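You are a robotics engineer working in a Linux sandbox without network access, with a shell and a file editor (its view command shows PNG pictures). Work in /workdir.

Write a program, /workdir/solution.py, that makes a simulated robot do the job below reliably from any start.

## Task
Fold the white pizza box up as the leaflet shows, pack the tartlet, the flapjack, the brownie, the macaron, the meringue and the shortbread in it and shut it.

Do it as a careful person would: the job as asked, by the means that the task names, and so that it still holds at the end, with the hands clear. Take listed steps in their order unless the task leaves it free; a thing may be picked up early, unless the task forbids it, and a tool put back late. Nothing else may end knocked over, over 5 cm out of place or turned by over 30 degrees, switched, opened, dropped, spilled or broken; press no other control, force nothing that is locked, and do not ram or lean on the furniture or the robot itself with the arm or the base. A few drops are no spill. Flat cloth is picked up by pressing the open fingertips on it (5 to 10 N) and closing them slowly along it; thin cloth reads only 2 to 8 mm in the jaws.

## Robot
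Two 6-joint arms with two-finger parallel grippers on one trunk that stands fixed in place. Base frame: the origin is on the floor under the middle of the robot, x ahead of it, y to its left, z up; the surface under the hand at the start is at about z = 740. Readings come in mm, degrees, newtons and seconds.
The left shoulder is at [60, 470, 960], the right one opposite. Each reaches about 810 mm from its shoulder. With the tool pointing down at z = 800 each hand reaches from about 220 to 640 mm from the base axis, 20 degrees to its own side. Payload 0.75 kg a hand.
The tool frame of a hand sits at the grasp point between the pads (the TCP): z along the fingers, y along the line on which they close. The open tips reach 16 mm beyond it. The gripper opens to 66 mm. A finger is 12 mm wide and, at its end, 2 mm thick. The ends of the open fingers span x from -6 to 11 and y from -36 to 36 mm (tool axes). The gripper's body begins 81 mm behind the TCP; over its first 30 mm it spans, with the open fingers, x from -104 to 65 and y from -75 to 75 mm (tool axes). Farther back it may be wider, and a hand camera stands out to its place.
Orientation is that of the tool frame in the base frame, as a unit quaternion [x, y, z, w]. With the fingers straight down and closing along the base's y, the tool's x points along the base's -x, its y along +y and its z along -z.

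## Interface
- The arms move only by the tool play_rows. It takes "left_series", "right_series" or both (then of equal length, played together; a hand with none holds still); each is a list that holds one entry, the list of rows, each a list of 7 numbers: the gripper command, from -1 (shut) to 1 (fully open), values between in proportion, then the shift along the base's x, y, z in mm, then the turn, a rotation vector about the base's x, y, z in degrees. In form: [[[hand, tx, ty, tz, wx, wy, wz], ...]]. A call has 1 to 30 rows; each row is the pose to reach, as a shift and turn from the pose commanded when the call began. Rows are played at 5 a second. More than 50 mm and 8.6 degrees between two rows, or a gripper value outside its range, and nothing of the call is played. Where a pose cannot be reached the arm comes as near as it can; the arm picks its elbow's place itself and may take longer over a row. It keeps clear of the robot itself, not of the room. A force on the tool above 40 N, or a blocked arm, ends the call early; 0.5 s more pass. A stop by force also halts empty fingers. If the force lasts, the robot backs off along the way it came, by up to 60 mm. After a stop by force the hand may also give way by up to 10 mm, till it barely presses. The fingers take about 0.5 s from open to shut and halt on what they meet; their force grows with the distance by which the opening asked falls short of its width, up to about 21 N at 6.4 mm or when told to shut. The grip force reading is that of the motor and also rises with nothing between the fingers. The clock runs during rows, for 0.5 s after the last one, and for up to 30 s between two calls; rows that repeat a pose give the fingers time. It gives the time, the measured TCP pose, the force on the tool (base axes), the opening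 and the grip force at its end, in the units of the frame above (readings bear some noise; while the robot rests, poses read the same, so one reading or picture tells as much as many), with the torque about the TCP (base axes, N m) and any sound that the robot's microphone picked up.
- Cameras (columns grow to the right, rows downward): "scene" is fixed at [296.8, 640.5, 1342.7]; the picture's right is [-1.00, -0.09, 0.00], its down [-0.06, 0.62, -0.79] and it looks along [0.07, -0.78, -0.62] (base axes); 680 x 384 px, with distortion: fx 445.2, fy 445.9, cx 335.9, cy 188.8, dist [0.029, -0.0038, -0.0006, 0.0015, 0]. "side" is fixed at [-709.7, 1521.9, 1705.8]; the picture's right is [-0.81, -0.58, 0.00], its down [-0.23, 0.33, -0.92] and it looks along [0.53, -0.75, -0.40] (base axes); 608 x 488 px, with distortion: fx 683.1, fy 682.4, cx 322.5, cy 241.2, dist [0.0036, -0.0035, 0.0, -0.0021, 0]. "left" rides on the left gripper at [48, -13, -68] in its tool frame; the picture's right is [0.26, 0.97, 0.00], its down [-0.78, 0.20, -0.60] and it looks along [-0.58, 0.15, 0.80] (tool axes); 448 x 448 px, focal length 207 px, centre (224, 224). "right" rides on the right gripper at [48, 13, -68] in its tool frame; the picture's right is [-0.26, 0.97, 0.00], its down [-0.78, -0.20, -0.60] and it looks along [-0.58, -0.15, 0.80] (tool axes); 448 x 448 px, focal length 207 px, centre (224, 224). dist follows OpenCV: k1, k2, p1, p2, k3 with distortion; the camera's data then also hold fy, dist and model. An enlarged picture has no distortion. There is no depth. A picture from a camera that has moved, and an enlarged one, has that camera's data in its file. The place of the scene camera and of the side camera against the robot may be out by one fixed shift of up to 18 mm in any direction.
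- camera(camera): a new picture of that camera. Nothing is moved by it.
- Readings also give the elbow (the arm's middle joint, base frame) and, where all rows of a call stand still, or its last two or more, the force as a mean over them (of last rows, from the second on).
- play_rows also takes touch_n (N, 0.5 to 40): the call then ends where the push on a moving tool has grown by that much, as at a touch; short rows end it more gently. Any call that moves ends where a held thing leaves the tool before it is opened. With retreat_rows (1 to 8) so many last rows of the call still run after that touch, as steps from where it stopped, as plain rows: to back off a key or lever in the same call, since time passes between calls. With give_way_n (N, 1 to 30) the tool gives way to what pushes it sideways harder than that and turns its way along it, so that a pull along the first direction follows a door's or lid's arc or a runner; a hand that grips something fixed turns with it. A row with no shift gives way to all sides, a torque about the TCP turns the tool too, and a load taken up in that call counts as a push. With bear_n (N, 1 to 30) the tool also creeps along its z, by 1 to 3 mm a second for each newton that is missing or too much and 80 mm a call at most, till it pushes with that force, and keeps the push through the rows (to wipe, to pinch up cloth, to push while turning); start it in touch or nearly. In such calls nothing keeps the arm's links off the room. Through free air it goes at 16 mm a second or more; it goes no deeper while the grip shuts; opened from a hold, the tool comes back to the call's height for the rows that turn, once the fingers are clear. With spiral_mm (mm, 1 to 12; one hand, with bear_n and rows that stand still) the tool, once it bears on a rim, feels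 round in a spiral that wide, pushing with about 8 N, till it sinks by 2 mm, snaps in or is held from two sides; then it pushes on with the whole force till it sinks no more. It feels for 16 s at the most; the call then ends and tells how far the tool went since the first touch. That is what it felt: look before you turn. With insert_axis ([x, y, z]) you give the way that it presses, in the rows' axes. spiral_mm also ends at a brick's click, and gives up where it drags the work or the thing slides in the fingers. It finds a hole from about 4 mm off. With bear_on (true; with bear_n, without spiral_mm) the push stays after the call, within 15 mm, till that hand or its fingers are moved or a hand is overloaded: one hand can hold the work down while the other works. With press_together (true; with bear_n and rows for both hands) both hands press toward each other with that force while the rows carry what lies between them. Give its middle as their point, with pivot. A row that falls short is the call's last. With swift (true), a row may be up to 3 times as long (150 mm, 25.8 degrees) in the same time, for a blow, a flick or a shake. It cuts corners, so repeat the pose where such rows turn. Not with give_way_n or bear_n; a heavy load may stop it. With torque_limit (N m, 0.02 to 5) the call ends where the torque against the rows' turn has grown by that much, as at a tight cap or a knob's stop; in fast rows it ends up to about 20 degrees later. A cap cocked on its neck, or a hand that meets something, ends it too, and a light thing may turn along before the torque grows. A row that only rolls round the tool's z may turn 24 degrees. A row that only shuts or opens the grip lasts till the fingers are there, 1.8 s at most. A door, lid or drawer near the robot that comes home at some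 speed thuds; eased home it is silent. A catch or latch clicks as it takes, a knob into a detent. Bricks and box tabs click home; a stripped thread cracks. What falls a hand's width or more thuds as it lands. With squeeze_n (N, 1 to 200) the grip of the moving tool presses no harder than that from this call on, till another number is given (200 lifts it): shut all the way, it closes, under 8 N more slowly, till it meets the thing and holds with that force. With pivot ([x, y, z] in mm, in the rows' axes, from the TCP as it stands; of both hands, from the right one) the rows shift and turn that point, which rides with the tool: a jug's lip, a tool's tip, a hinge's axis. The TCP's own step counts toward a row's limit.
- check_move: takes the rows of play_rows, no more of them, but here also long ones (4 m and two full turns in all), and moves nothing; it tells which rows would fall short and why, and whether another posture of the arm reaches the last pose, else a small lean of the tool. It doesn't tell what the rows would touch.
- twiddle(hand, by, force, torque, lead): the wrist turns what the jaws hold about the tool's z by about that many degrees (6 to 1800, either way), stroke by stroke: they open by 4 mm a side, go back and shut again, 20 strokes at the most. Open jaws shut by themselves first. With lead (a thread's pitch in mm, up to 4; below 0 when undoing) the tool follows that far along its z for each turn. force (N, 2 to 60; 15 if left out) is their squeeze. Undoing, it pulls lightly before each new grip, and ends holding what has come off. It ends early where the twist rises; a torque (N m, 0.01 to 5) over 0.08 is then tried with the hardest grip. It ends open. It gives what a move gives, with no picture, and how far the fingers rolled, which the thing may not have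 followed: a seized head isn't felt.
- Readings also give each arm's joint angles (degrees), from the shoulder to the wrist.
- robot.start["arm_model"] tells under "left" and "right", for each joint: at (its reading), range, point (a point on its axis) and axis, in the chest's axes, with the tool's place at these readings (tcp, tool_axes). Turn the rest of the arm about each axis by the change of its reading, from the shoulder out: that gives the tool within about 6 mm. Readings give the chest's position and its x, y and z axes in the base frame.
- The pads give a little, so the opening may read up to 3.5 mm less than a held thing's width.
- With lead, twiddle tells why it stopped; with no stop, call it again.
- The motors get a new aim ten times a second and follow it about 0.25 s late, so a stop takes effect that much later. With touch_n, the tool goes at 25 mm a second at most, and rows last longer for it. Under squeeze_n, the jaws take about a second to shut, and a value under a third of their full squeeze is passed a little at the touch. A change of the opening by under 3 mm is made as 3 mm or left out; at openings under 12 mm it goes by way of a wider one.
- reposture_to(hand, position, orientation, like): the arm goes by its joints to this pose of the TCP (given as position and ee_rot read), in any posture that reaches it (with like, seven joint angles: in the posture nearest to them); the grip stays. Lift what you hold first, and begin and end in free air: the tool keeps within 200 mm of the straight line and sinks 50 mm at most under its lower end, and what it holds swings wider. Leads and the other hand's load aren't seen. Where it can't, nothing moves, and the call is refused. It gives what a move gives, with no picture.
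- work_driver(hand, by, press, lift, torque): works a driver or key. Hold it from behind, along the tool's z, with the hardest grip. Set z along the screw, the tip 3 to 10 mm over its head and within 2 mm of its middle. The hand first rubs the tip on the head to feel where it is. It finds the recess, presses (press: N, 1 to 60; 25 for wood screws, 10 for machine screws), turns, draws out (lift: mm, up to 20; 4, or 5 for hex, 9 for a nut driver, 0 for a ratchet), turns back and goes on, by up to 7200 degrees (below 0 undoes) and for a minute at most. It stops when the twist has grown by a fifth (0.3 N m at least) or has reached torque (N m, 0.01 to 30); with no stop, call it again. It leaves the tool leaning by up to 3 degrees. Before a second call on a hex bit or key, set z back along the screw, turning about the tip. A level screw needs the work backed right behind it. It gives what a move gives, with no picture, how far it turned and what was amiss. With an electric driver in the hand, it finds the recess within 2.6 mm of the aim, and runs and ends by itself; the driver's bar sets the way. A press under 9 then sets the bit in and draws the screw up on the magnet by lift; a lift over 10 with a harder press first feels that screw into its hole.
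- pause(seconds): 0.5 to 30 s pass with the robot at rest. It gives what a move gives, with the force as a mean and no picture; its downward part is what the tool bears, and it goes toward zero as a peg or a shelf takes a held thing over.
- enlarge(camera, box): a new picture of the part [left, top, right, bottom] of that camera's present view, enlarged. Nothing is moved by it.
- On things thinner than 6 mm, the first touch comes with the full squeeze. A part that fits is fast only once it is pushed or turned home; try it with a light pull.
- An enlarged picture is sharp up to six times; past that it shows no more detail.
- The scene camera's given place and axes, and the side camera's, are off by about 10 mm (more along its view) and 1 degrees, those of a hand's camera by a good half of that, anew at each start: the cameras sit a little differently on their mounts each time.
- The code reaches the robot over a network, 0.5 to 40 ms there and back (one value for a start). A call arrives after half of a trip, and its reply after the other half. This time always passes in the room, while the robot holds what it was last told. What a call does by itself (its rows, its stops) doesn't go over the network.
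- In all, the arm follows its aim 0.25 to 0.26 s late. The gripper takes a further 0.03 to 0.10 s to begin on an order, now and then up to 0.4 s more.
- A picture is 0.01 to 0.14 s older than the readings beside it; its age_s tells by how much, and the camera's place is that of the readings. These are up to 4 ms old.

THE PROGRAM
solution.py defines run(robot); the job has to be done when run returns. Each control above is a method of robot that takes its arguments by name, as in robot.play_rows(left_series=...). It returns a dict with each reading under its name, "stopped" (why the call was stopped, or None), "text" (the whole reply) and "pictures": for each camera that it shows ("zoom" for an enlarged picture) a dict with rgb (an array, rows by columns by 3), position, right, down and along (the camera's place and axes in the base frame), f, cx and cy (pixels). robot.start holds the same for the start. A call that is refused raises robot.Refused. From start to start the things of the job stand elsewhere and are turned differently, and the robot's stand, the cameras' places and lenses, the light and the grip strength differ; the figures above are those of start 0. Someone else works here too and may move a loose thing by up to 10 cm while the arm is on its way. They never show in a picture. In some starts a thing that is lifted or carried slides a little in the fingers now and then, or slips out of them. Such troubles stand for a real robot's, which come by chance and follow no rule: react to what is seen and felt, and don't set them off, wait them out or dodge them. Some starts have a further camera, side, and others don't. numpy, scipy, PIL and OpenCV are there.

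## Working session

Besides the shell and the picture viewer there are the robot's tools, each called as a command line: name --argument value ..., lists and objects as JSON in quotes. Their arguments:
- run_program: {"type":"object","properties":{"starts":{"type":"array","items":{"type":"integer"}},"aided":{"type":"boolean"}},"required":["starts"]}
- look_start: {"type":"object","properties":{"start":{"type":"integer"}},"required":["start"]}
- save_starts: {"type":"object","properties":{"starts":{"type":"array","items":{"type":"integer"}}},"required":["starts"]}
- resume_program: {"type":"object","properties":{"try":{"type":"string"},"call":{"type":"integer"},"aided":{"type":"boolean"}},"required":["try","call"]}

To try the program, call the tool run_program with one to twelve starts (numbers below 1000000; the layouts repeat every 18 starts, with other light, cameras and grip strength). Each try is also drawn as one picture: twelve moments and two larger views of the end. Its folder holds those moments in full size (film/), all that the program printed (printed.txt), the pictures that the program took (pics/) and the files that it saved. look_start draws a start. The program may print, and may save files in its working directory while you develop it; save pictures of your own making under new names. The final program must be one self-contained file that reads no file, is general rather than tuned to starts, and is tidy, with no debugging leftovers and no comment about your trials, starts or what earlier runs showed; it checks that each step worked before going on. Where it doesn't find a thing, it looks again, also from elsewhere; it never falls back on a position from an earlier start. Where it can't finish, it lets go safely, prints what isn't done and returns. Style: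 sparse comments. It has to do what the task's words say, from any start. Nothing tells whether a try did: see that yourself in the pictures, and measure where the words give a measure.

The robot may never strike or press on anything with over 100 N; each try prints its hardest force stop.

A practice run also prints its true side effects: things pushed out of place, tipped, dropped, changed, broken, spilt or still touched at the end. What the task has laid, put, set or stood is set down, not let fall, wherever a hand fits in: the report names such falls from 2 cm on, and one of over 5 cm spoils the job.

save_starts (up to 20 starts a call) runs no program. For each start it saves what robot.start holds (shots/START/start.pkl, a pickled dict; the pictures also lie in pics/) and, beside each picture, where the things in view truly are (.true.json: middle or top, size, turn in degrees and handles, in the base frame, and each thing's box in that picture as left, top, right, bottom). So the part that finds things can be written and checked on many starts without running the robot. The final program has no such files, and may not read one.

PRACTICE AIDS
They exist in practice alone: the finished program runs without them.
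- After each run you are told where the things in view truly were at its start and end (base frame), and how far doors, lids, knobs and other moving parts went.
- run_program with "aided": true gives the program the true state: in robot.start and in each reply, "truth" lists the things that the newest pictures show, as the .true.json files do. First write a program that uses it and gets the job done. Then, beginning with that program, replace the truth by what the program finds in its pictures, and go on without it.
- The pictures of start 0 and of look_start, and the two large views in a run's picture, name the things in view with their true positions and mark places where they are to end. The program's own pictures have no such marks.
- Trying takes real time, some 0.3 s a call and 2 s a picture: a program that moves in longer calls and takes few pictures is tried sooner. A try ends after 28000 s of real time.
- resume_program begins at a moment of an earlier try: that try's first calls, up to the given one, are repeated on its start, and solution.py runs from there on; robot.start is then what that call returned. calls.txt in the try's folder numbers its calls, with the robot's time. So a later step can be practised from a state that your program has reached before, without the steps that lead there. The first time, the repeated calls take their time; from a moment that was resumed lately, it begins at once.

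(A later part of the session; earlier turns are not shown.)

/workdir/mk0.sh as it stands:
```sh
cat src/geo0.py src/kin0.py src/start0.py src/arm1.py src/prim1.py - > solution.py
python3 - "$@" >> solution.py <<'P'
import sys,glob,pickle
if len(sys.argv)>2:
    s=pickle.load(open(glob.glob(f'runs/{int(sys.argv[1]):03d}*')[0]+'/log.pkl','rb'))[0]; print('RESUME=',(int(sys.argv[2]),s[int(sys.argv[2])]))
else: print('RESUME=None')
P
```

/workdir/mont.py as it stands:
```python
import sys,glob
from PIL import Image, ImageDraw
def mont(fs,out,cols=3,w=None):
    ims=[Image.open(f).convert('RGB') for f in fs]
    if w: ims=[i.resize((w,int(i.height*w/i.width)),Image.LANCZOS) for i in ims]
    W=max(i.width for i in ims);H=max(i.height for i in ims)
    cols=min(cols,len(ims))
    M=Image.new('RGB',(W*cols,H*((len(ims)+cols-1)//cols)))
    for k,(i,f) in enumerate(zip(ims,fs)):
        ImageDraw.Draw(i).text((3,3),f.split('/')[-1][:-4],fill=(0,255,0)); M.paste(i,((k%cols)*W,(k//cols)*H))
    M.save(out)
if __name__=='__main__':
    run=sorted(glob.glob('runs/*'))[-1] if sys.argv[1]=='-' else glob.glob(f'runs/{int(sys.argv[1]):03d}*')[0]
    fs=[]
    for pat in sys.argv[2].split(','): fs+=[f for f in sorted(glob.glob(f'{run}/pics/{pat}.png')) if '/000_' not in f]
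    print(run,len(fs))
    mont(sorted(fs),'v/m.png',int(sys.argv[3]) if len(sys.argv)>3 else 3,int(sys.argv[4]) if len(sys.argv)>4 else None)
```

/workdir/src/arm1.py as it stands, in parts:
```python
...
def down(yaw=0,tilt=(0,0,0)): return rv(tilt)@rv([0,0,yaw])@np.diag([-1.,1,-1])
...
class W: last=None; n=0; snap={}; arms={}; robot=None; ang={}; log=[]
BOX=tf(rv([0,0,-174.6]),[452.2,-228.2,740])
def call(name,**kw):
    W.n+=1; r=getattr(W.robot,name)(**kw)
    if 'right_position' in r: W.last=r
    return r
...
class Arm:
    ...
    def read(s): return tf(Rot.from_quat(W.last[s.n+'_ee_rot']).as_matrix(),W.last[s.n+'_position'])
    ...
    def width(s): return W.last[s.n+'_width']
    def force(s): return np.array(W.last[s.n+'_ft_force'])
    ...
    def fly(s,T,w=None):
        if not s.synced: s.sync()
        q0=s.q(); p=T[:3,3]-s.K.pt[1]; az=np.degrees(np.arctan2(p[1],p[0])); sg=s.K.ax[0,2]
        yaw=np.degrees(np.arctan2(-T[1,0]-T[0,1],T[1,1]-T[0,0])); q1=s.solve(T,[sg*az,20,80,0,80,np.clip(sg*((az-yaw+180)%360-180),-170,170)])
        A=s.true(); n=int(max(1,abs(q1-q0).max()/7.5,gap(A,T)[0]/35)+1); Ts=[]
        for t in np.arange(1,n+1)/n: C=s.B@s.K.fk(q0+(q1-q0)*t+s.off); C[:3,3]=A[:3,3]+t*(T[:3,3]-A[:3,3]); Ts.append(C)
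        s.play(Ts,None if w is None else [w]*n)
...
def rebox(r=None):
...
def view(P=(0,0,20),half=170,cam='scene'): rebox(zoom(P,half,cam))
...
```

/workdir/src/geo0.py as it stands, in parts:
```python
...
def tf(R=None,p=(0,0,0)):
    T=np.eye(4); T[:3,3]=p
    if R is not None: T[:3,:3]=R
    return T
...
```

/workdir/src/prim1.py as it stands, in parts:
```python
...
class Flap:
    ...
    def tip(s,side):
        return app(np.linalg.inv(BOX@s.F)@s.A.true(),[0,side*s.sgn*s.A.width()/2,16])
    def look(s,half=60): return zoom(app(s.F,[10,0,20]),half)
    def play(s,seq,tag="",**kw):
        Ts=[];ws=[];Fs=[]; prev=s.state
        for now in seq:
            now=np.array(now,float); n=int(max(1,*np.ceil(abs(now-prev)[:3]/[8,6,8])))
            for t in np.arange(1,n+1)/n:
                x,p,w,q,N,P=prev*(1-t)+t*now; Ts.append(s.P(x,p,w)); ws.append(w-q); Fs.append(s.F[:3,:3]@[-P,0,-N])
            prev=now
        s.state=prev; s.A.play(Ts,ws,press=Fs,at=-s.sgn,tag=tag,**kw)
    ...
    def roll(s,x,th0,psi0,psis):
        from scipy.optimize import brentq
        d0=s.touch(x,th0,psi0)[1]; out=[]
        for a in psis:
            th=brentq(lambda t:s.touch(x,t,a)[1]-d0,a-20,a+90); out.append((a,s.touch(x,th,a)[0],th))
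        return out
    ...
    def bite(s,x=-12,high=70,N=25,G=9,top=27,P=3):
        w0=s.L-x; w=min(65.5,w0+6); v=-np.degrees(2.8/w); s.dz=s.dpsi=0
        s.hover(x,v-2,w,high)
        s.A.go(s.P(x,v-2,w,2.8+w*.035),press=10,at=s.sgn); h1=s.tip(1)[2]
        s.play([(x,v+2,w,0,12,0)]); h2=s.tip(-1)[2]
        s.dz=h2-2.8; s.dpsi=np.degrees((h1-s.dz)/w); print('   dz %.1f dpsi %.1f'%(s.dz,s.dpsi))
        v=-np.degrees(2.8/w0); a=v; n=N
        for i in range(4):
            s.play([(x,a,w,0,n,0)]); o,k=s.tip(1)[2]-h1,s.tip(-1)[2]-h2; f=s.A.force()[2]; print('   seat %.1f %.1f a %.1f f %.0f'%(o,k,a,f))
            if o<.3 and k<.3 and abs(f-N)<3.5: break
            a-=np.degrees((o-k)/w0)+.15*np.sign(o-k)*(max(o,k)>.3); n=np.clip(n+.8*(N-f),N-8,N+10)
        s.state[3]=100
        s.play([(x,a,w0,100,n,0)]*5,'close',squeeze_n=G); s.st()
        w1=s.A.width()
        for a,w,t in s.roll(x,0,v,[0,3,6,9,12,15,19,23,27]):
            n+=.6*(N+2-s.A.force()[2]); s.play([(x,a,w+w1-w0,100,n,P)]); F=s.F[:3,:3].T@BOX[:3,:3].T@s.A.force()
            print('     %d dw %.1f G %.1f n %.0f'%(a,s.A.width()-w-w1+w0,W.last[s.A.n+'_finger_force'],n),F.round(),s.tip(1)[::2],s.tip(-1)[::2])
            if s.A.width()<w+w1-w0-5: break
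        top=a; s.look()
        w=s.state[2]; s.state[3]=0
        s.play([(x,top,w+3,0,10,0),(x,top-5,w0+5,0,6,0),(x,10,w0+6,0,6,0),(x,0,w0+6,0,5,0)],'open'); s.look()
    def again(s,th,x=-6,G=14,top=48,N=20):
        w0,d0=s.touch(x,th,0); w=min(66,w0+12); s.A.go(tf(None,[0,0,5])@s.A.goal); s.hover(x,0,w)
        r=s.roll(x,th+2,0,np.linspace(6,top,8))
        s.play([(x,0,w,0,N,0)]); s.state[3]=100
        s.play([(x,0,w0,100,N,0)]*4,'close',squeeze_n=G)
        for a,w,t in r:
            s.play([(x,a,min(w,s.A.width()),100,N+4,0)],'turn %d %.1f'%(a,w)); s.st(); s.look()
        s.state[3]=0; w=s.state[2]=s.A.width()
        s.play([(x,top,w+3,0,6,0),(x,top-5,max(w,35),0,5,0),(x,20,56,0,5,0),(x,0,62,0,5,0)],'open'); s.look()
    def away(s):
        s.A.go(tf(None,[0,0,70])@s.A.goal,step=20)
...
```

```bash
cd /workdir; sh mk0.sh 32 61 <<'E'
def main(R,L):
    f=Flap(R,'right lid wing',(98.3,270),0,39.1,1); f.dz=.4; f.dpsi=-.2; x=-12; n=26; f.state=np.array([x,6,45.5,100,26,3.])
    def st(tag):
        r=call('enlarge',camera='right',box=[150,100,330,280]); a=[t['now'] for t in r['truth'] if t['name'].endswith('right lid wing')]
        print(tag,a,f.tip(1)[::2].round(2).tolist(),f.tip(-1)[::2].round(2).tolist(),R.width(),W.last['right_finger_force'],R.force())
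    call('play_rows',right_series=[[[-1,0,0,0,0,0,0]]*5],squeeze_n=6); st(0)
    for a,w,t in f.roll(x,0,-3.1,[8,10,12,14,16,18,20,23,26,29,32]):
        n+=.6*(27-R.force()[2]); f.play([(x,a,w-5.3,100,n,3)]); st(a)
        if R.width()<35: break
E
```

```text
(no output)
```

resume_program --try "032_start0" --call 61 --aided true

```text
start 0: the program ran to its end; ended at 68 s after 8 calls; force stops 0; side effects: tb box lid is still touched; picture: runs/035_start0/film.png
truly, at the start (base frame, mm): white pizza box middle [452.0, -228.0, 741.0], turned -175.0 degrees; tartlet middle [434.0, 248.0, 753.0], turned -114.0 degrees; white pizza box inside top [452.0, -230.0, 743.0], turned -175.0 degrees; flapjack middle [395.0, 176.0, 753.0], turned -30.0 degrees; brownie middle [510.0, 208.0, 754.0], turned -123.0 degrees; macaron middle [471.0, 135.0, 754.0], turned -111.0 degrees; meringue middle [586.0, 167.0, 754.0], turned -25.0 degrees; shortbread middle [547.0, 95.0, 752.0], turned -32.0 degrees; white pizza box right front ear middle [315.0, -108.0, 741.0], turned to -0.0 degrees (shut 90.0, open 0.0); white pizza box right side middle [327.0, -240.0, 741.0], turned to 0.0 degrees (shut 90.0, open 0.0); white pizza box front wall middle [440.0, -98.0, 741.0], turned to -0.0 degrees (shut 90.0, open 0.0); small baking tray middle [490.0, 171.0, 744.0], turned -118.0 degrees; white pizza box wall top middle [437.0, -70.0, 741.0], turned to 0.0 degrees (shut 90.0, open 0.0); white pizza box inner wall middle [435.0, -44.0, 741.0], turned to 0.0 degrees (shut 90.0, open 0.0); white pizza box right back ear middle [339.0, -369.0, 741.0], turned to 0.0 degrees (shut 90.0, open 0.0); white pizza box left front ear middle [564.0, -84.0, 741.0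], turned to -0.0 degrees (shut 90.0, open 0.0)
truly, at the end (base frame, mm): white pizza box middle [449.0, -227.0, 742.0], turned -175.0 degrees; tartlet middle [434.0, 248.0, 753.0], turned -114.0 degrees; white pizza box inside top [449.0, -228.0, 743.0], turned -175.0 degrees; flapjack middle [395.0, 176.0, 753.0], turned -30.0 degrees; brownie middle [510.0, 208.0, 754.0], turned -123.0 degrees; macaron middle [471.0, 135.0, 754.0], turned -111.0 degrees; meringue middle [586.0, 167.0, 754.0], turned -25.0 degrees; shortbread middle [547.0, 95.0, 752.0], turned -32.0 degrees; white pizza box right lid wing middle [355.0, -495.0, 741.0], turned to 0.2 degrees (shut 90.0, open 0.0); white pizza box lid middle [471.0, -482.0, 741.0], turned to 0.1 degrees (shut 90.0, open 0.0); white pizza box right back ear middle [335.0, -367.0, 746.0], turned to 0.1 degrees (shut 90.0, open 0.0); white pizza box lid flap middle [481.0, -603.0, 742.0], turned to 0.2 degrees (shut 90.0, open 0.0); white pizza box back wall middle [460.0, -357.0, 742.0], turned to -0.1 degrees (shut 90.0, open 0.0); white pizza box left lid wing middle [586.0, -476.0, 742.0], turned to 0.1 degrees (shut 90.0, open 0.0); white pizza box left back ear middle [584.0, -346.0, 747.0], turned to 0.0 degrees (shut 90.0, open 0.0); white pizza box right side middle [324.0, -237.0, 746.0], turned to 11.5 degrees (shut 90.0, open 0.0)
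truly, parts that move: white pizza box right front ear turns from 90 (shut) to 0 (open) degrees: -0 at the start, -0 to -0 on the way, -0 at the end; white pizza box right side turns from 90 (shut) to 0 (open) degrees: 0 at the start, 0 to 11.5 on the way, 11.5 at the end; white pizza box front wall turns from 90 (shut) to 0 (open) degrees: -0 at the start, -0 to -0 on the way, -0 at the end; white pizza box wall top turns from 90 (shut) to 0 (open) degrees: 0 at the start, 0 to 0 on the way, 0 at the end; white pizza box inner wall turns from 90 (shut) to 0 (open) degrees: 0 at the start, 0 to 0 on the way, 0 at the end; white pizza box right back ear turns from 90 (shut) to 0 (open) degrees: 0 at the start, 0 to 0.1 on the way, 0.1 at the end; white pizza box left front ear turns from 90 (shut) to 0 (open) degrees: -0 at the start, -0 to -0 on the way, -0 at the end; white pizza box right lid wing turns from 90 (shut) to 0 (open) degrees: 10.6 at the start, 0.2 to 12.6 on the way, 0.2 at the end
0 [11.0] [38.23, 7.96] [-6.89, 2.93] 45.4 6.6 [-9.  -0.9 27.8]
8 [12.6] [37.76, 9.2] [-7.2, 2.93] 45.4 6.3 [-7.9 -0.7 24.4]
10 [0.2] [33.07, 10.11] [-6.92, 3.09] 40.6 0.1 [-6.5 -0.8 23.8]
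12 [0.2] [15.83, 7.66] [-6.19, 3.55] 22.4 2.1 [ 4.4 -2.2 16.1]
```

```bash
cd /workdir; ls runs/035_start0/pics | head -20; python3 mont.py 35 '*zoom*.png' 2 600
```

```text
076_zoom.json
076_zoom.png
078_zoom.json
078_zoom.png
080_zoom.json
080_zoom.png
083_zoom.json
083_zoom.png
runs/035_start0 0Traceback (most recent call last):
  File "/workdir/mont.py", line 17, in <module>
    mont(sorted(fs),'v/m.png',int(sys.argv[3]) if len(sys.argv)>3 else 3,int(sys.argv[4]) if len(sys.argv)>4 else None)
    ~~~~^^^^^^^^^^^^^^^^^^^^^^^^^^^^^^^^^^^^^^^^^^^^^^^^^^^^^^^^^^^^^^^^^^^^^^^^^^^^^^^^^^^^^^^^^^^^^^^^^^^^^^^^^^^^^^^
  File "/workdir/mont.py", line 6, in mont
    W=max(i.width for i in ims);H=max(i.height for i in ims)
ValueError: max() iterable argument is empty
```

View /workdir/v/m.png

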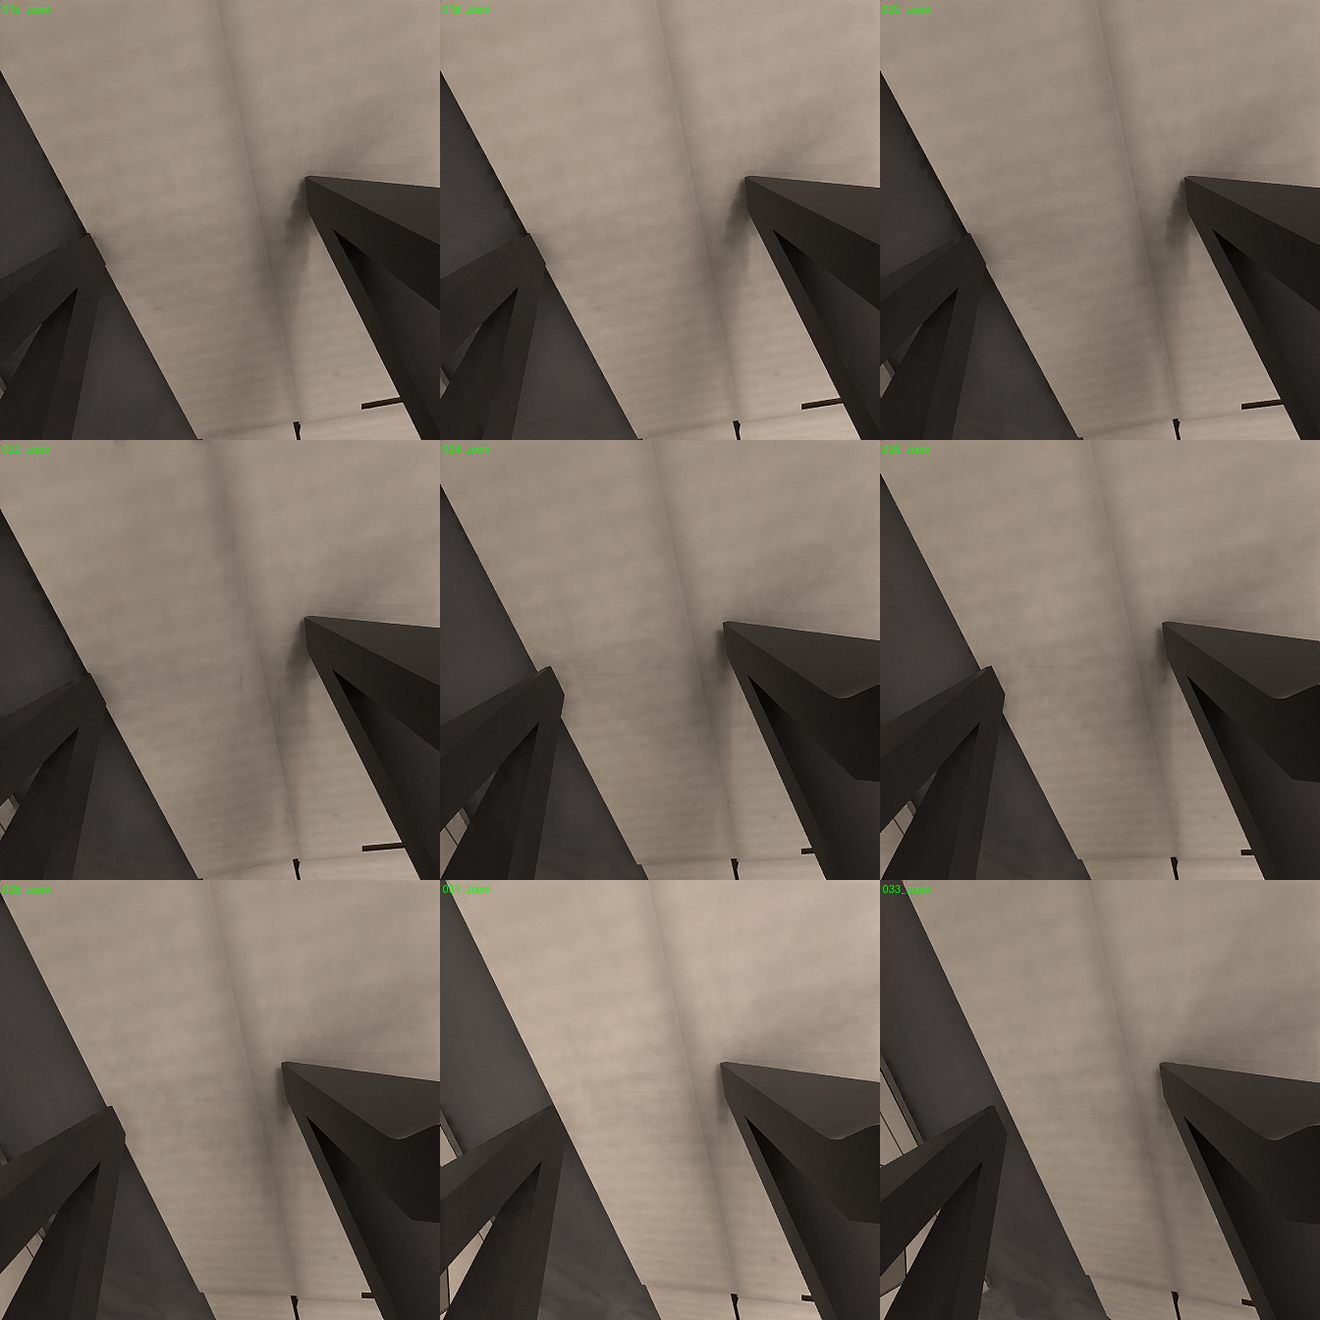

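```bash
cd /workdir; cat mont.py | tail -8; python3 mont.py 35 'pics/*zoom*.png' 2 520
```

```text
        ImageDraw.Draw(i).text((3,3),f.split('/')[-1][:-4],fill=(0,255,0)); M.paste(i,((k%cols)*W,(k//cols)*H))
    M.save(out)
if __name__=='__main__':
    run=sorted(glob.glob('runs/*'))[-1] if sys.argv[1]=='-' else glob.glob(f'runs/{int(sys.argv[1]):03d}*')[0]
    fs=[]
    for pat in sys.argv[2].split(','): fs+=[f for f in sorted(glob.glob(f'{run}/pics/{pat}.png')) if '/000_' not in f]
    print(run,len(fs))
    mont(sorted(fs),'v/m.png',int(sys.argv[3]) if len(sys.argv)>3 else 3,int(sys.argv[4]) if len(sys.argv)>4 else None)
runs/035_start0 0Traceback (most recent call last):
  File "/workdir/mont.py", line 17, in <module>
    mont(sorted(fs),'v/m.png',int(sys.argv[3]) if len(sys.argv)>3 else 3,int(sys.argv[4]) if len(sys.argv)>4 else None)
    ~~~~^^^^^^^^^^^^^^^^^^^^^^^^^^^^^^^^^^^^^^^^^^^^^^^^^^^^^^^^^^^^^^^^^^^^^^^^^^^^^^^^^^^^^^^^^^^^^^^^^^^^^^^^^^^^^^^
  File "/workdir/mont.py", line 6, in mont
    W=max(i.width for i in ims);H=max(i.height for i in ims)
ValueError: max() iterable argument is empty
```

View /workdir/v/m.png

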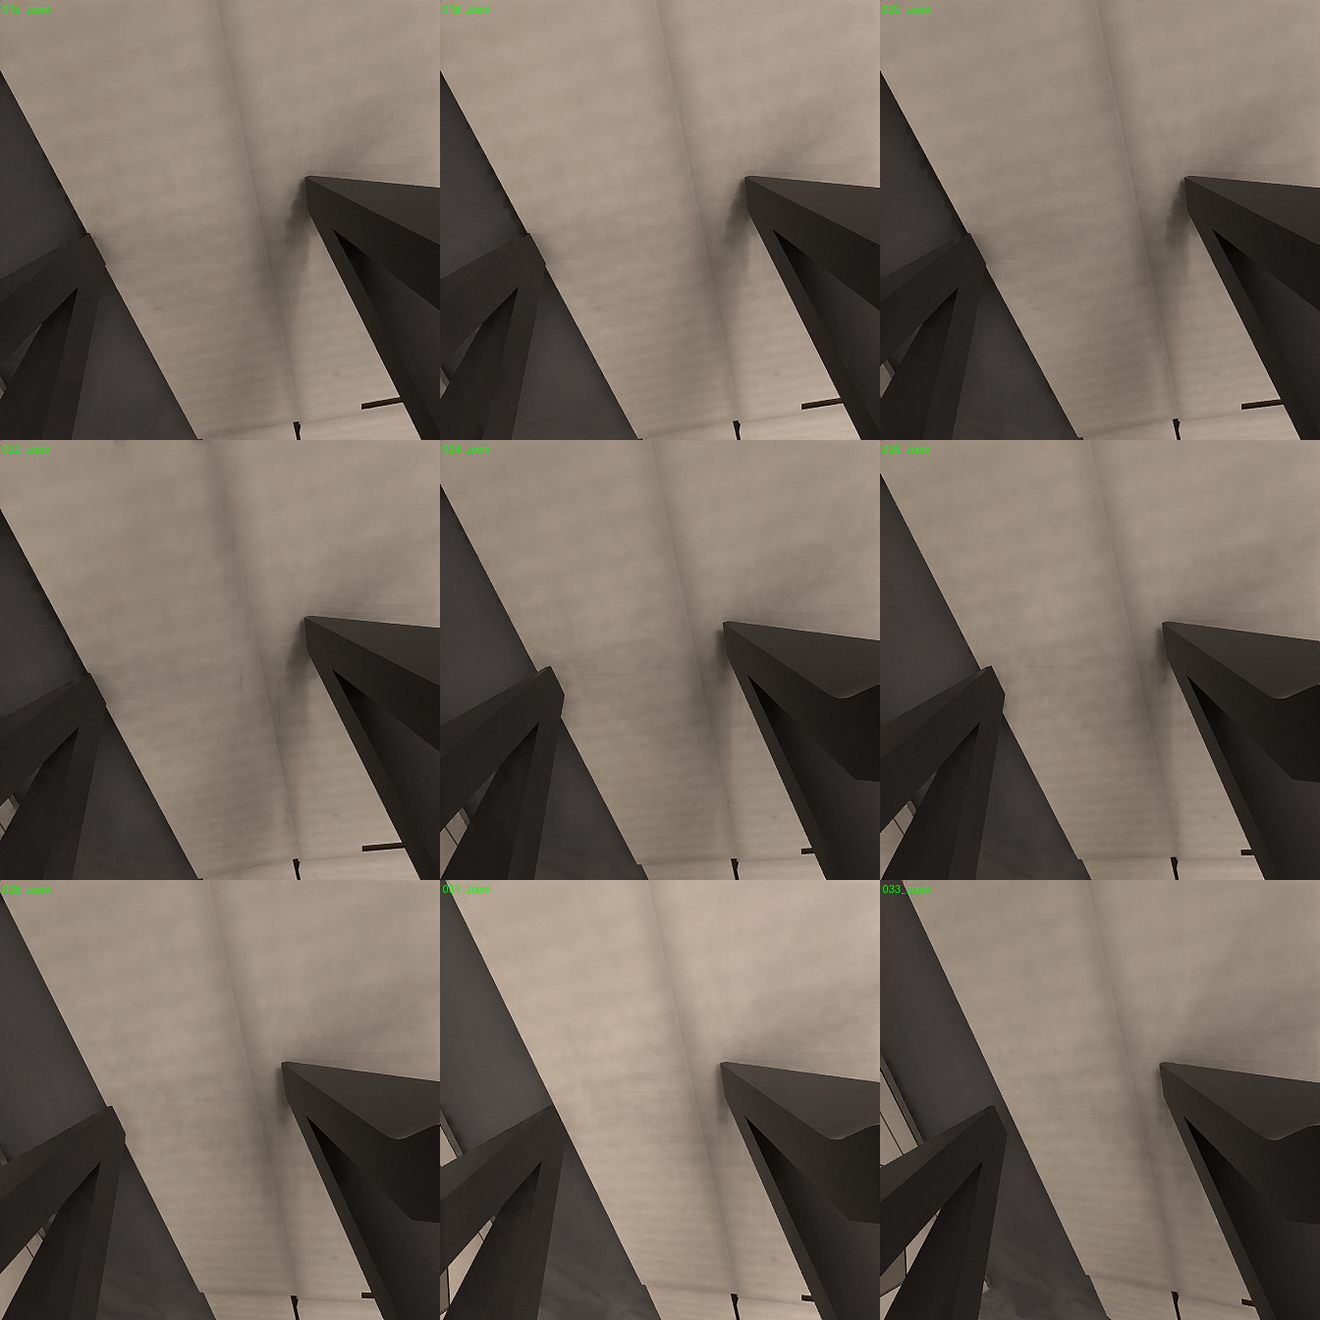

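```bash
cd /workdir; python3 mont.py 35 '*zoom' 2 480
```

```text
runs/035_start0 4
```

View /workdir/v/m.png

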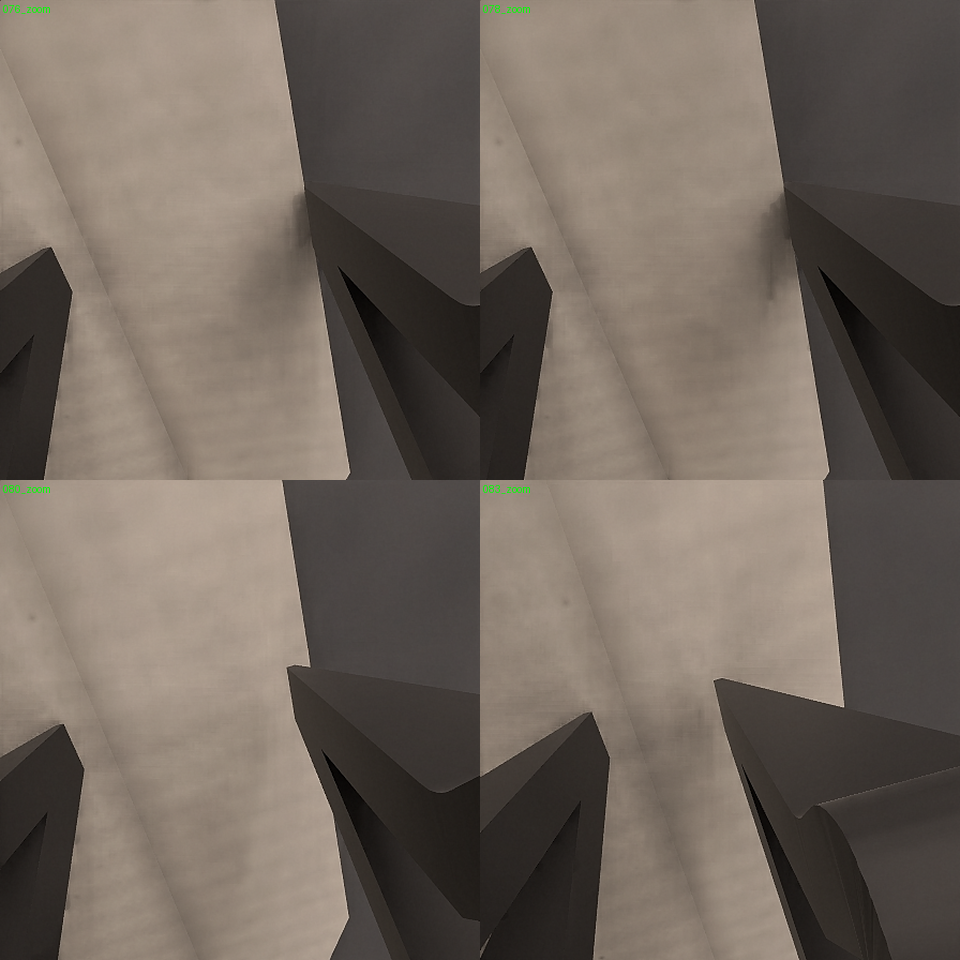

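```bash
cd /workdir; cat rect.py; ls shots/*/pics/*side.png | wc -l
```

```text
import numpy as np, cv2, pickle
def proj(p,P):
    d=P-np.array(p['position']); x=d@np.array(p['right']); y=d@np.array(p['down']); z=d@np.array(p['along'])
    z=np.where(z<1,1e-3,z); x=x/z;y=y/z
    if 'dist' in p:
        k1,k2,p1,p2,k3=p['dist']; r=np.minimum(x*x+y*y,3); s=1+k1*r+k2*r*r+k3*r**3
        x,y=x*s+2*p1*x*y+p2*(r+2*x*x),y*s+p1*(r+2*y*y)+2*p2*x*y
    return np.stack([p['f']*x+p['cx'],p.get('fy',p['f'])*y+p['cy']],-1)
def top(p,z=741,xr=(0,900),yr=(-800,500),s=0.5):
    xs=np.arange(xr[1],xr[0],-1/s); ys=np.arange(yr[1],yr[0],-1/s)
    X,Y=np.meshgrid(xs,ys,indexing='ij'); uv=proj(p,np.stack([X,Y,0*X+z],-1)).astype(np.float32)
    return cv2.remap(p['rgb'],uv[...,0],uv[...,1],cv2.INTER_LINEAR)
18
```

View /workdir/start0/pics/000_side.png

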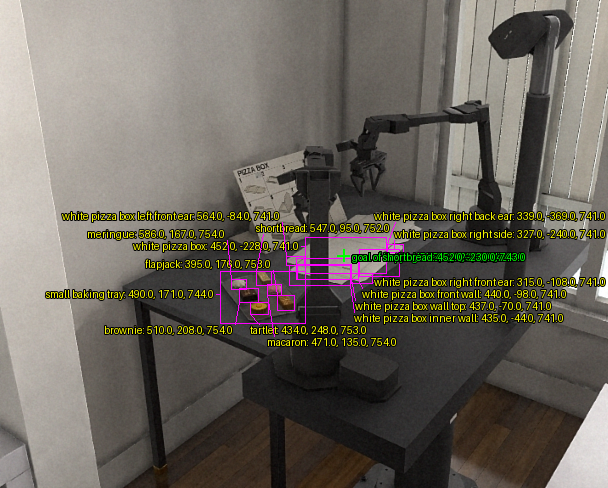

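```bash
cd /workdir; python3 - <<'E'
import pickle,numpy as np,cv2,rect
ims=[]
for s in (0,1,2,5,6,9,10,11,17):
    st=pickle.load(open(f'shots/{s}/start.pkl','rb')); im=rect.top(st['pictures']['scene'],xr=(50,850),yr=(-1000,300),s=.36)
    im=np.clip(255*(im/255.)**.6,0,255).astype(np.uint8).copy()
    for y in range(-1000,300,100): cv2.putText(im,str(y//100),(int((300-y)*.36)-5,283),0,.35,(0,255,0))
    cv2.putText(im,str(s),(3,14),0,.5,(255,255,0)); ims.append(im)
cv2.imwrite('v/m.png',np.vstack([np.hstack(ims[i:i+3]) for i in (0,3,6)])[...,::-1])
E
```

```text
(no output)
```

View /workdir/v/m.png

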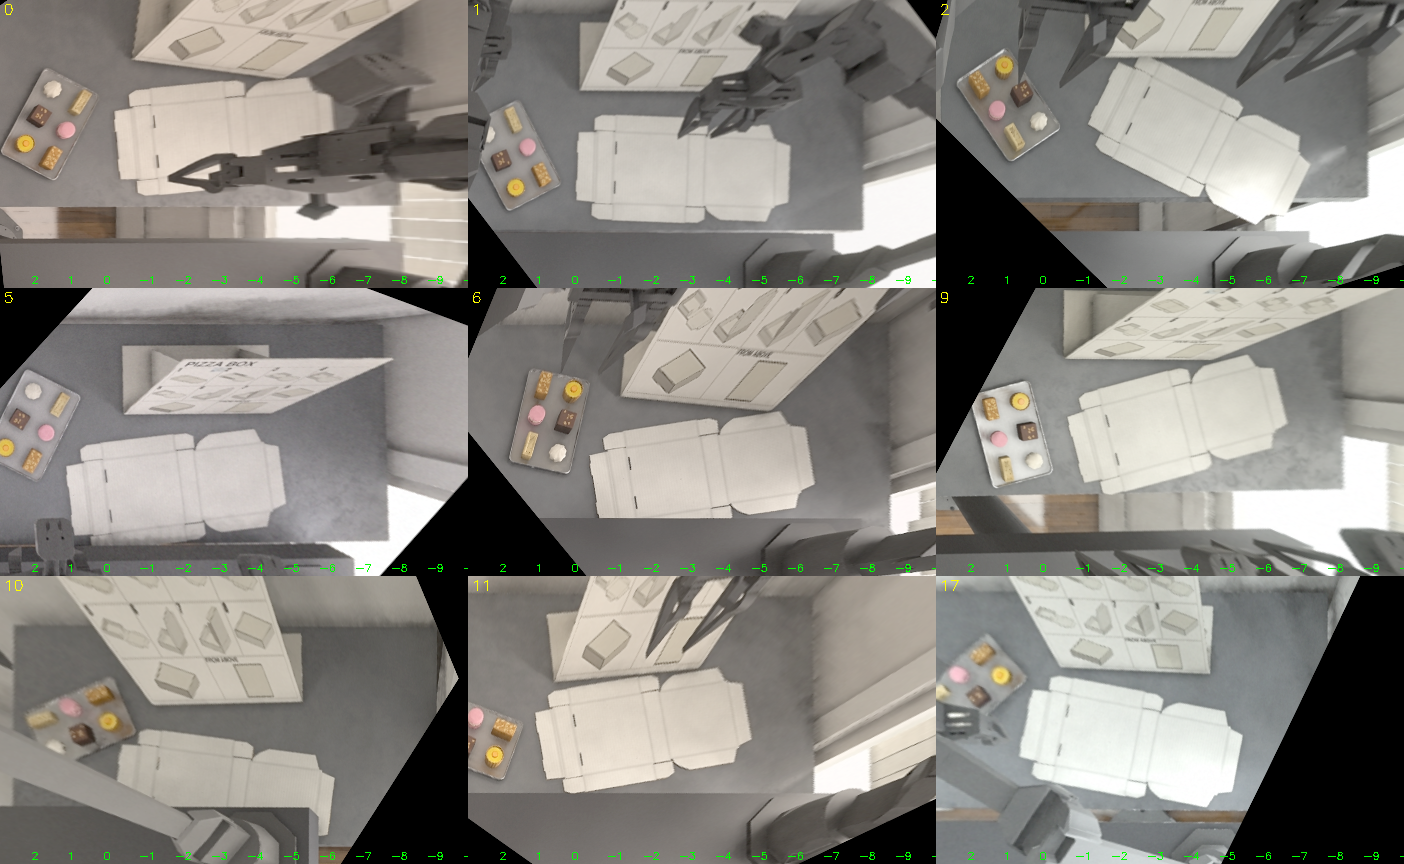

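```bash
cd /workdir; sh mk0.sh 32 57 <<'E'
def main(R,L):
    f=Flap(R,'right lid wing',(98.3,270),0,39.1,1); f.dz=.4; f.dpsi=-.2; x=-12; n=30; f.state=np.array([x,-2.9,57,0,n,0.])
    def st(tag):
        r=call('enlarge',camera='right',box=[236,140,311,215]); a=[t['now'] for t in r['truth'] if t['name'].endswith('right lid wing')]
        print(tag,a,f.tip(1)[::2].round(2).tolist(),f.tip(-1)[::2].round(2).tolist(),R.width(),W.last['right_finger_force'],R.force())
    st('open')
    for w in (51,47,45,42,39,36):
        f.play([(x,-2.9,51,51-w,n,0)]*3); st(w)
    for a in (-3.5,-4.2,-3.5,-2.9,-2.2,-1.5,0):
        f.play([(x,a,51,51-39,n-3,0)]*2); st(a)
E
```

```text
(no output)
```

resume_program --try "032_start0" --call 57 --aided true

```text
start 0: the program ran to its end; ended at 84 s after 27 calls; force stops 0; side effects: tb box lid is still touched; tb box right dust is still touched; picture: runs/036_start0/film.png
truly, at the start (base frame, mm): white pizza box middle [452.0, -228.0, 741.0], turned -175.0 degrees; tartlet middle [434.0, 248.0, 753.0], turned -114.0 degrees; white pizza box inside top [452.0, -230.0, 743.0], turned -175.0 degrees; flapjack middle [395.0, 176.0, 753.0], turned -30.0 degrees; brownie middle [510.0, 208.0, 754.0], turned -123.0 degrees; macaron middle [471.0, 135.0, 754.0], turned -111.0 degrees; meringue middle [586.0, 167.0, 754.0], turned -25.0 degrees; shortbread middle [547.0, 95.0, 752.0], turned -32.0 degrees; white pizza box right front ear middle [315.0, -108.0, 741.0], turned to -0.0 degrees (shut 90.0, open 0.0); white pizza box right side middle [327.0, -240.0, 741.0], turned to 0.0 degrees (shut 90.0, open 0.0); white pizza box front wall middle [440.0, -98.0, 741.0], turned to -0.0 degrees (shut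 90.0, open 0.0); small baking tray middle [490.0, 171.0, 744.0], turned -118.0 degrees; white pizza box wall top middle [437.0, -70.0, 741.0], turned to 0.0 degrees (shut 90.0, open 0.0); white pizza box inner wall middle [435.0, -44.0, 741.0], turned to 0.0 degrees (shut 90.0, open 0.0); white pizza box right back ear middle [339.0, -369.0, 741.0], turned to 0.0 degrees (shut 90.0, open 0.0); white pizza box left front ear middle [564.0, -84.0, 741.0], turned to -0.0 degrees (shut 90.0, open 0.0)
truly, at the end (base frame, mm): white pizza box middle [449.0, -227.0, 742.0], turned -175.0 degrees; tartlet middle [434.0, 248.0, 753.0], turned -114.0 degrees; white pizza box inside top [450.0, -228.0, 743.0], turned -175.0 degrees; flapjack middle [395.0, 176.0, 753.0], turned -30.0 degrees; brownie middle [510.0, 208.0, 754.0], turned -123.0 degrees; macaron middle [471.0, 135.0, 754.0], turned -111.0 degrees; meringue middle [586.0, 167.0, 754.0], turned -25.0 degrees; shortbread middle [547.0, 95.0, 752.0], turned -32.0 degrees; white pizza box right lid wing middle [356.0, -495.0, 743.0], turned to 4.4 degrees (shut 90.0, open 0.0); white pizza box lid middle [471.0, -482.0, 741.0], turned to 0.1 degrees (shut 90.0, open 0.0); white pizza box right back ear middle [336.0, -367.0, 746.0], turned to 0.1 degrees (shut 90.0, open 0.0); white pizza box lid flap middle [482.0, -603.0, 741.0], turned to 0.2 degrees (shut 90.0, open 0.0); white pizza box back wall middle [461.0, -357.0, 742.0], turned to -0.1 degrees (shut 90.0, open 0.0); white pizza box left lid wing middle [587.0, -475.0, 742.0], turned to 0.1 degrees (shut 90.0, open 0.0); white pizza box right side middle [325.0, -237.0, 746.0], turned to 11.5 degrees (shut 90.0, open 0.0); white pizza box left back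 ear middle [585.0, -346.0, 747.0], turned to 0.0 degrees (shut 90.0, open 0.0)
truly, parts that move: white pizza box right front ear turns from 90 (shut) to 0 (open) degrees: -0 at the start, -0 to -0 on the way, 0 at the end; white pizza box right side turns from 90 (shut) to 0 (open) degrees: 0 at the start, 0 to 34 on the way, 11.5 at the end; white pizza box front wall turns from 90 (shut) to 0 (open) degrees: -0 at the start, -0 to 0.2 on the way, 0.2 at the end; white pizza box wall top turns from 90 (shut) to 0 (open) degrees: 0 at the start, 0 to 0 on the way, -0 at the end; white pizza box inner wall turns from 90 (shut) to 0 (open) degrees: 0 at the start, 0 to 0 on the way, -0 at the end; white pizza box right back ear turns from 90 (shut) to 0 (open) degrees: 0 at the start, 0 to 0.1 on the way, 0.1 at the end; white pizza box left front ear turns from 90 (shut) to 0 (open) degrees: -0 at the start, -0 to -0 on the way, 0 at the end; white pizza box back wall turns from 90 (shut) to 0 (open) degrees: -0 at the start, -0.1 to 0.1 on the way, -0.1 at the end
open [0.1] [46.99, 0.42] [-7.93, 3.37] 55.0 0.0 [ 2.9 -0.5 21.6]
51 [0.2] [43.14, 0.55] [-7.4, 2.9] 50.6 0.1 [-4.6  1.1 30.5]
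47 [0.2] [39.44, 0.6] [-7.2, 2.97] 46.7 0.6 [-2.3  0.9 27.6]
45 [0.2] [39.34, 0.6] [-7.3, 2.97] 46.7 0.0 [-2.7  0.4 28.9]
42 [0.2] [38.5, 0.6] [-7.24, 2.96] 45.8 8.5 [-1.9  1.  29.9]
39 [0.2] [38.51, 0.52] [-7.23, 2.87] 45.8 8.1 [-5.1 -0.1 33.2]
36 [0.2] [38.6, 0.53] [-7.14, 2.85] 45.8 8.8 [-4.2 -1.3 31. ]
-3.5 [0.0] [38.73, 0.19] [-7.28, 3.01] 46.1 8.3 [ 0.2 -1.5 31.2]
-4.2 [0.0] [38.74, 0.17] [-2.76, 3.06] 41.6 3.9 [-0.8 -0.9 33.3]
-3.5 [0.4] [38.82, 0.38] [-2.7, 2.88] 41.6 4.0 [-4.2  1.6 26.8]
-2.9 [1.4] [38.53, 1.02] [-3.03, 2.85] 41.6 3.3 [-4.7  0.  28.3]
-2.2 [1.9] [38.5, 1.33] [-3.07, 2.87] 41.6 3.7 [-4.9 -0.7 26.7]
-1.5 [2.9] [38.64, 2.19] [-2.96, 3.02] 41.6 3.8 [-6.2 -2.6 28.6]
0 [4.4] [38.54, 3.32] [-3.06, 3.12] 41.6 3.7 [-5.7  0.4 28.4]
```

```bash
cd /workdir; python3 mont.py - '*zoom' 5 300
```

```text
runs/036_start0 14
```

View /workdir/v/m.png

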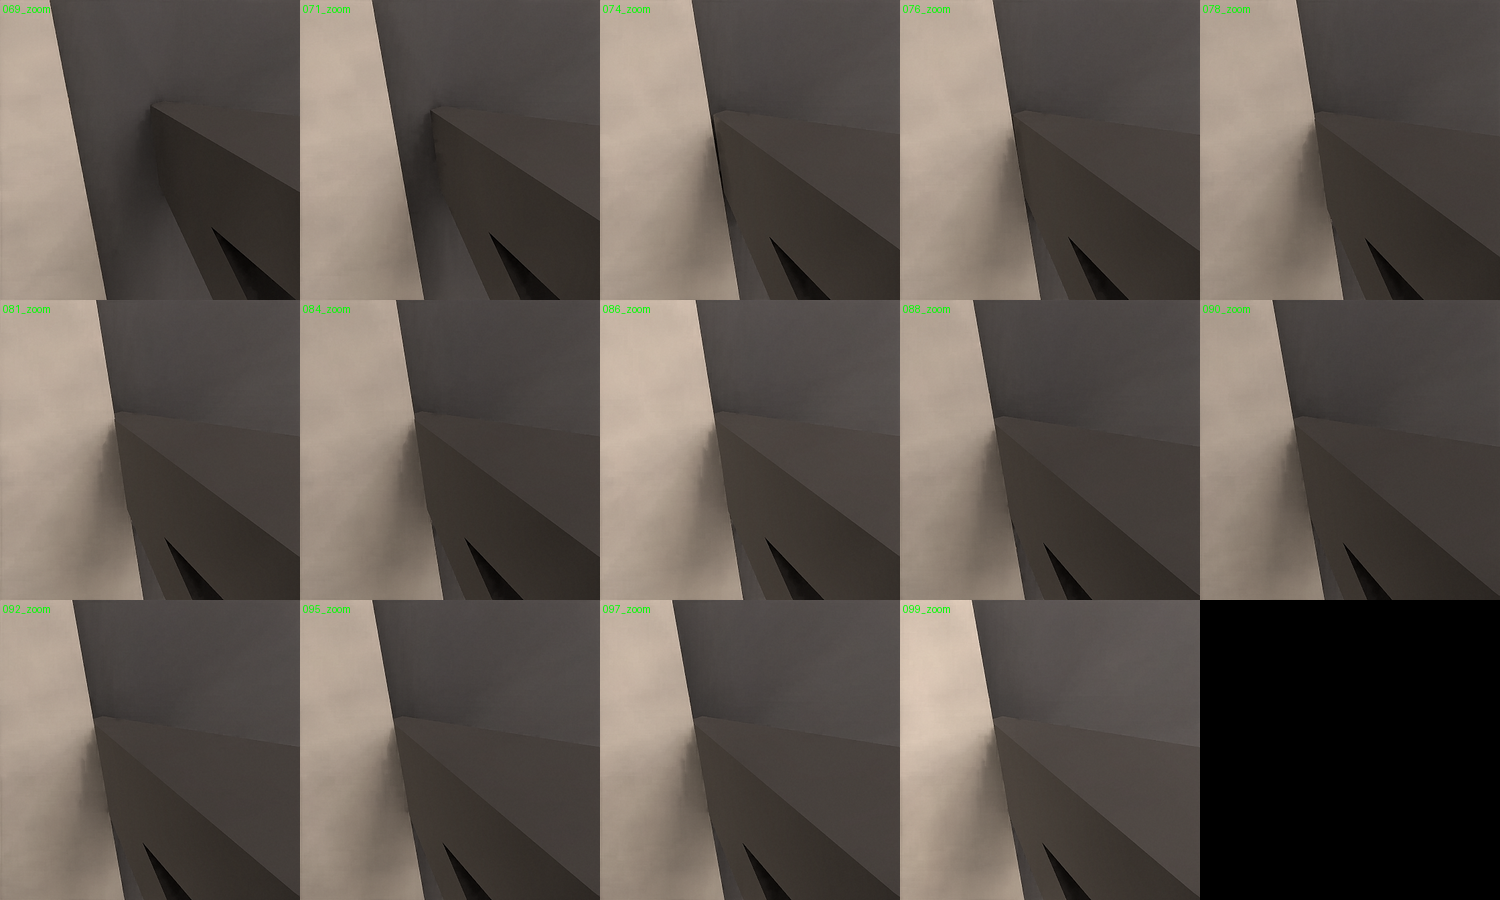

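```bash
cd /workdir; python3 - <<'E'
s=open('src/prim1.py').read()
a=s.index("        w1=s.A.width()\n"); b=s.index("    def again(")
s=s[:a]+'''        w1=s.A.width(); a0=a; x0=x
        for a,w,t in s.roll(x,0,v,[v+.3,0,3,6,9,12,15,19,23,27]):
            x-=drag; n+=.6*(N+2-s.A.force()[2]); s.play([(x,(a+a0)/2,w+w1-w0,100,n,P),(x,a,w+w1-w0,100,n,P)]); F=s.F[:3,:3].T@BOX[:3,:3].T@s.A.force(); a0=a
            print('     %d dw %.1f G %.1f n %.0f'%(a,s.A.width()-w-w1+w0,W.last[s.A.n+'_finger_force'],n),F.round(),s.tip(1)[::2],s.tip(-1)[::2])
            if s.A.width()<w+w1-w0-4: break
        top=a; s.look(); x=s.tip(-1)[0]
        w=s.A.width(); s.state=np.array([x,top,w,0,15,0])
        s.play([(x,top,w+3,0,10,0)]*2+[(x,top-5,w1+4,0,0,0),(x,top/3,w1+6,0,-5,0),(x,0,w1+6,0,-5,0)],'open'); s.look()
'''+s[b:]
s=s.replace('P=3):','P=10,drag=.6):')
open('src/prim1.py','w').write(s)
E
sh mk0.sh <<'E'
def main(R,L):
    L.fly(tf(down(-60),[100,170,1050])); view()
    for a in [('right lid wing',(98.3,270),0,39.1,1),('left lid wing',(-98.3,270),180,39.1,-1),('lid flap',(0,357.4),90,39.6,-1),('left side',(-101.5,0),180,48.1,-1),('right side',(101.5,0),0,48.1,1)]:
        print(a); f=Flap(R,*a); f.bite(x=-12 if a[3]>40 else -17,G=13); f.away(); rebox()
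E
```

```text
(no output)
```

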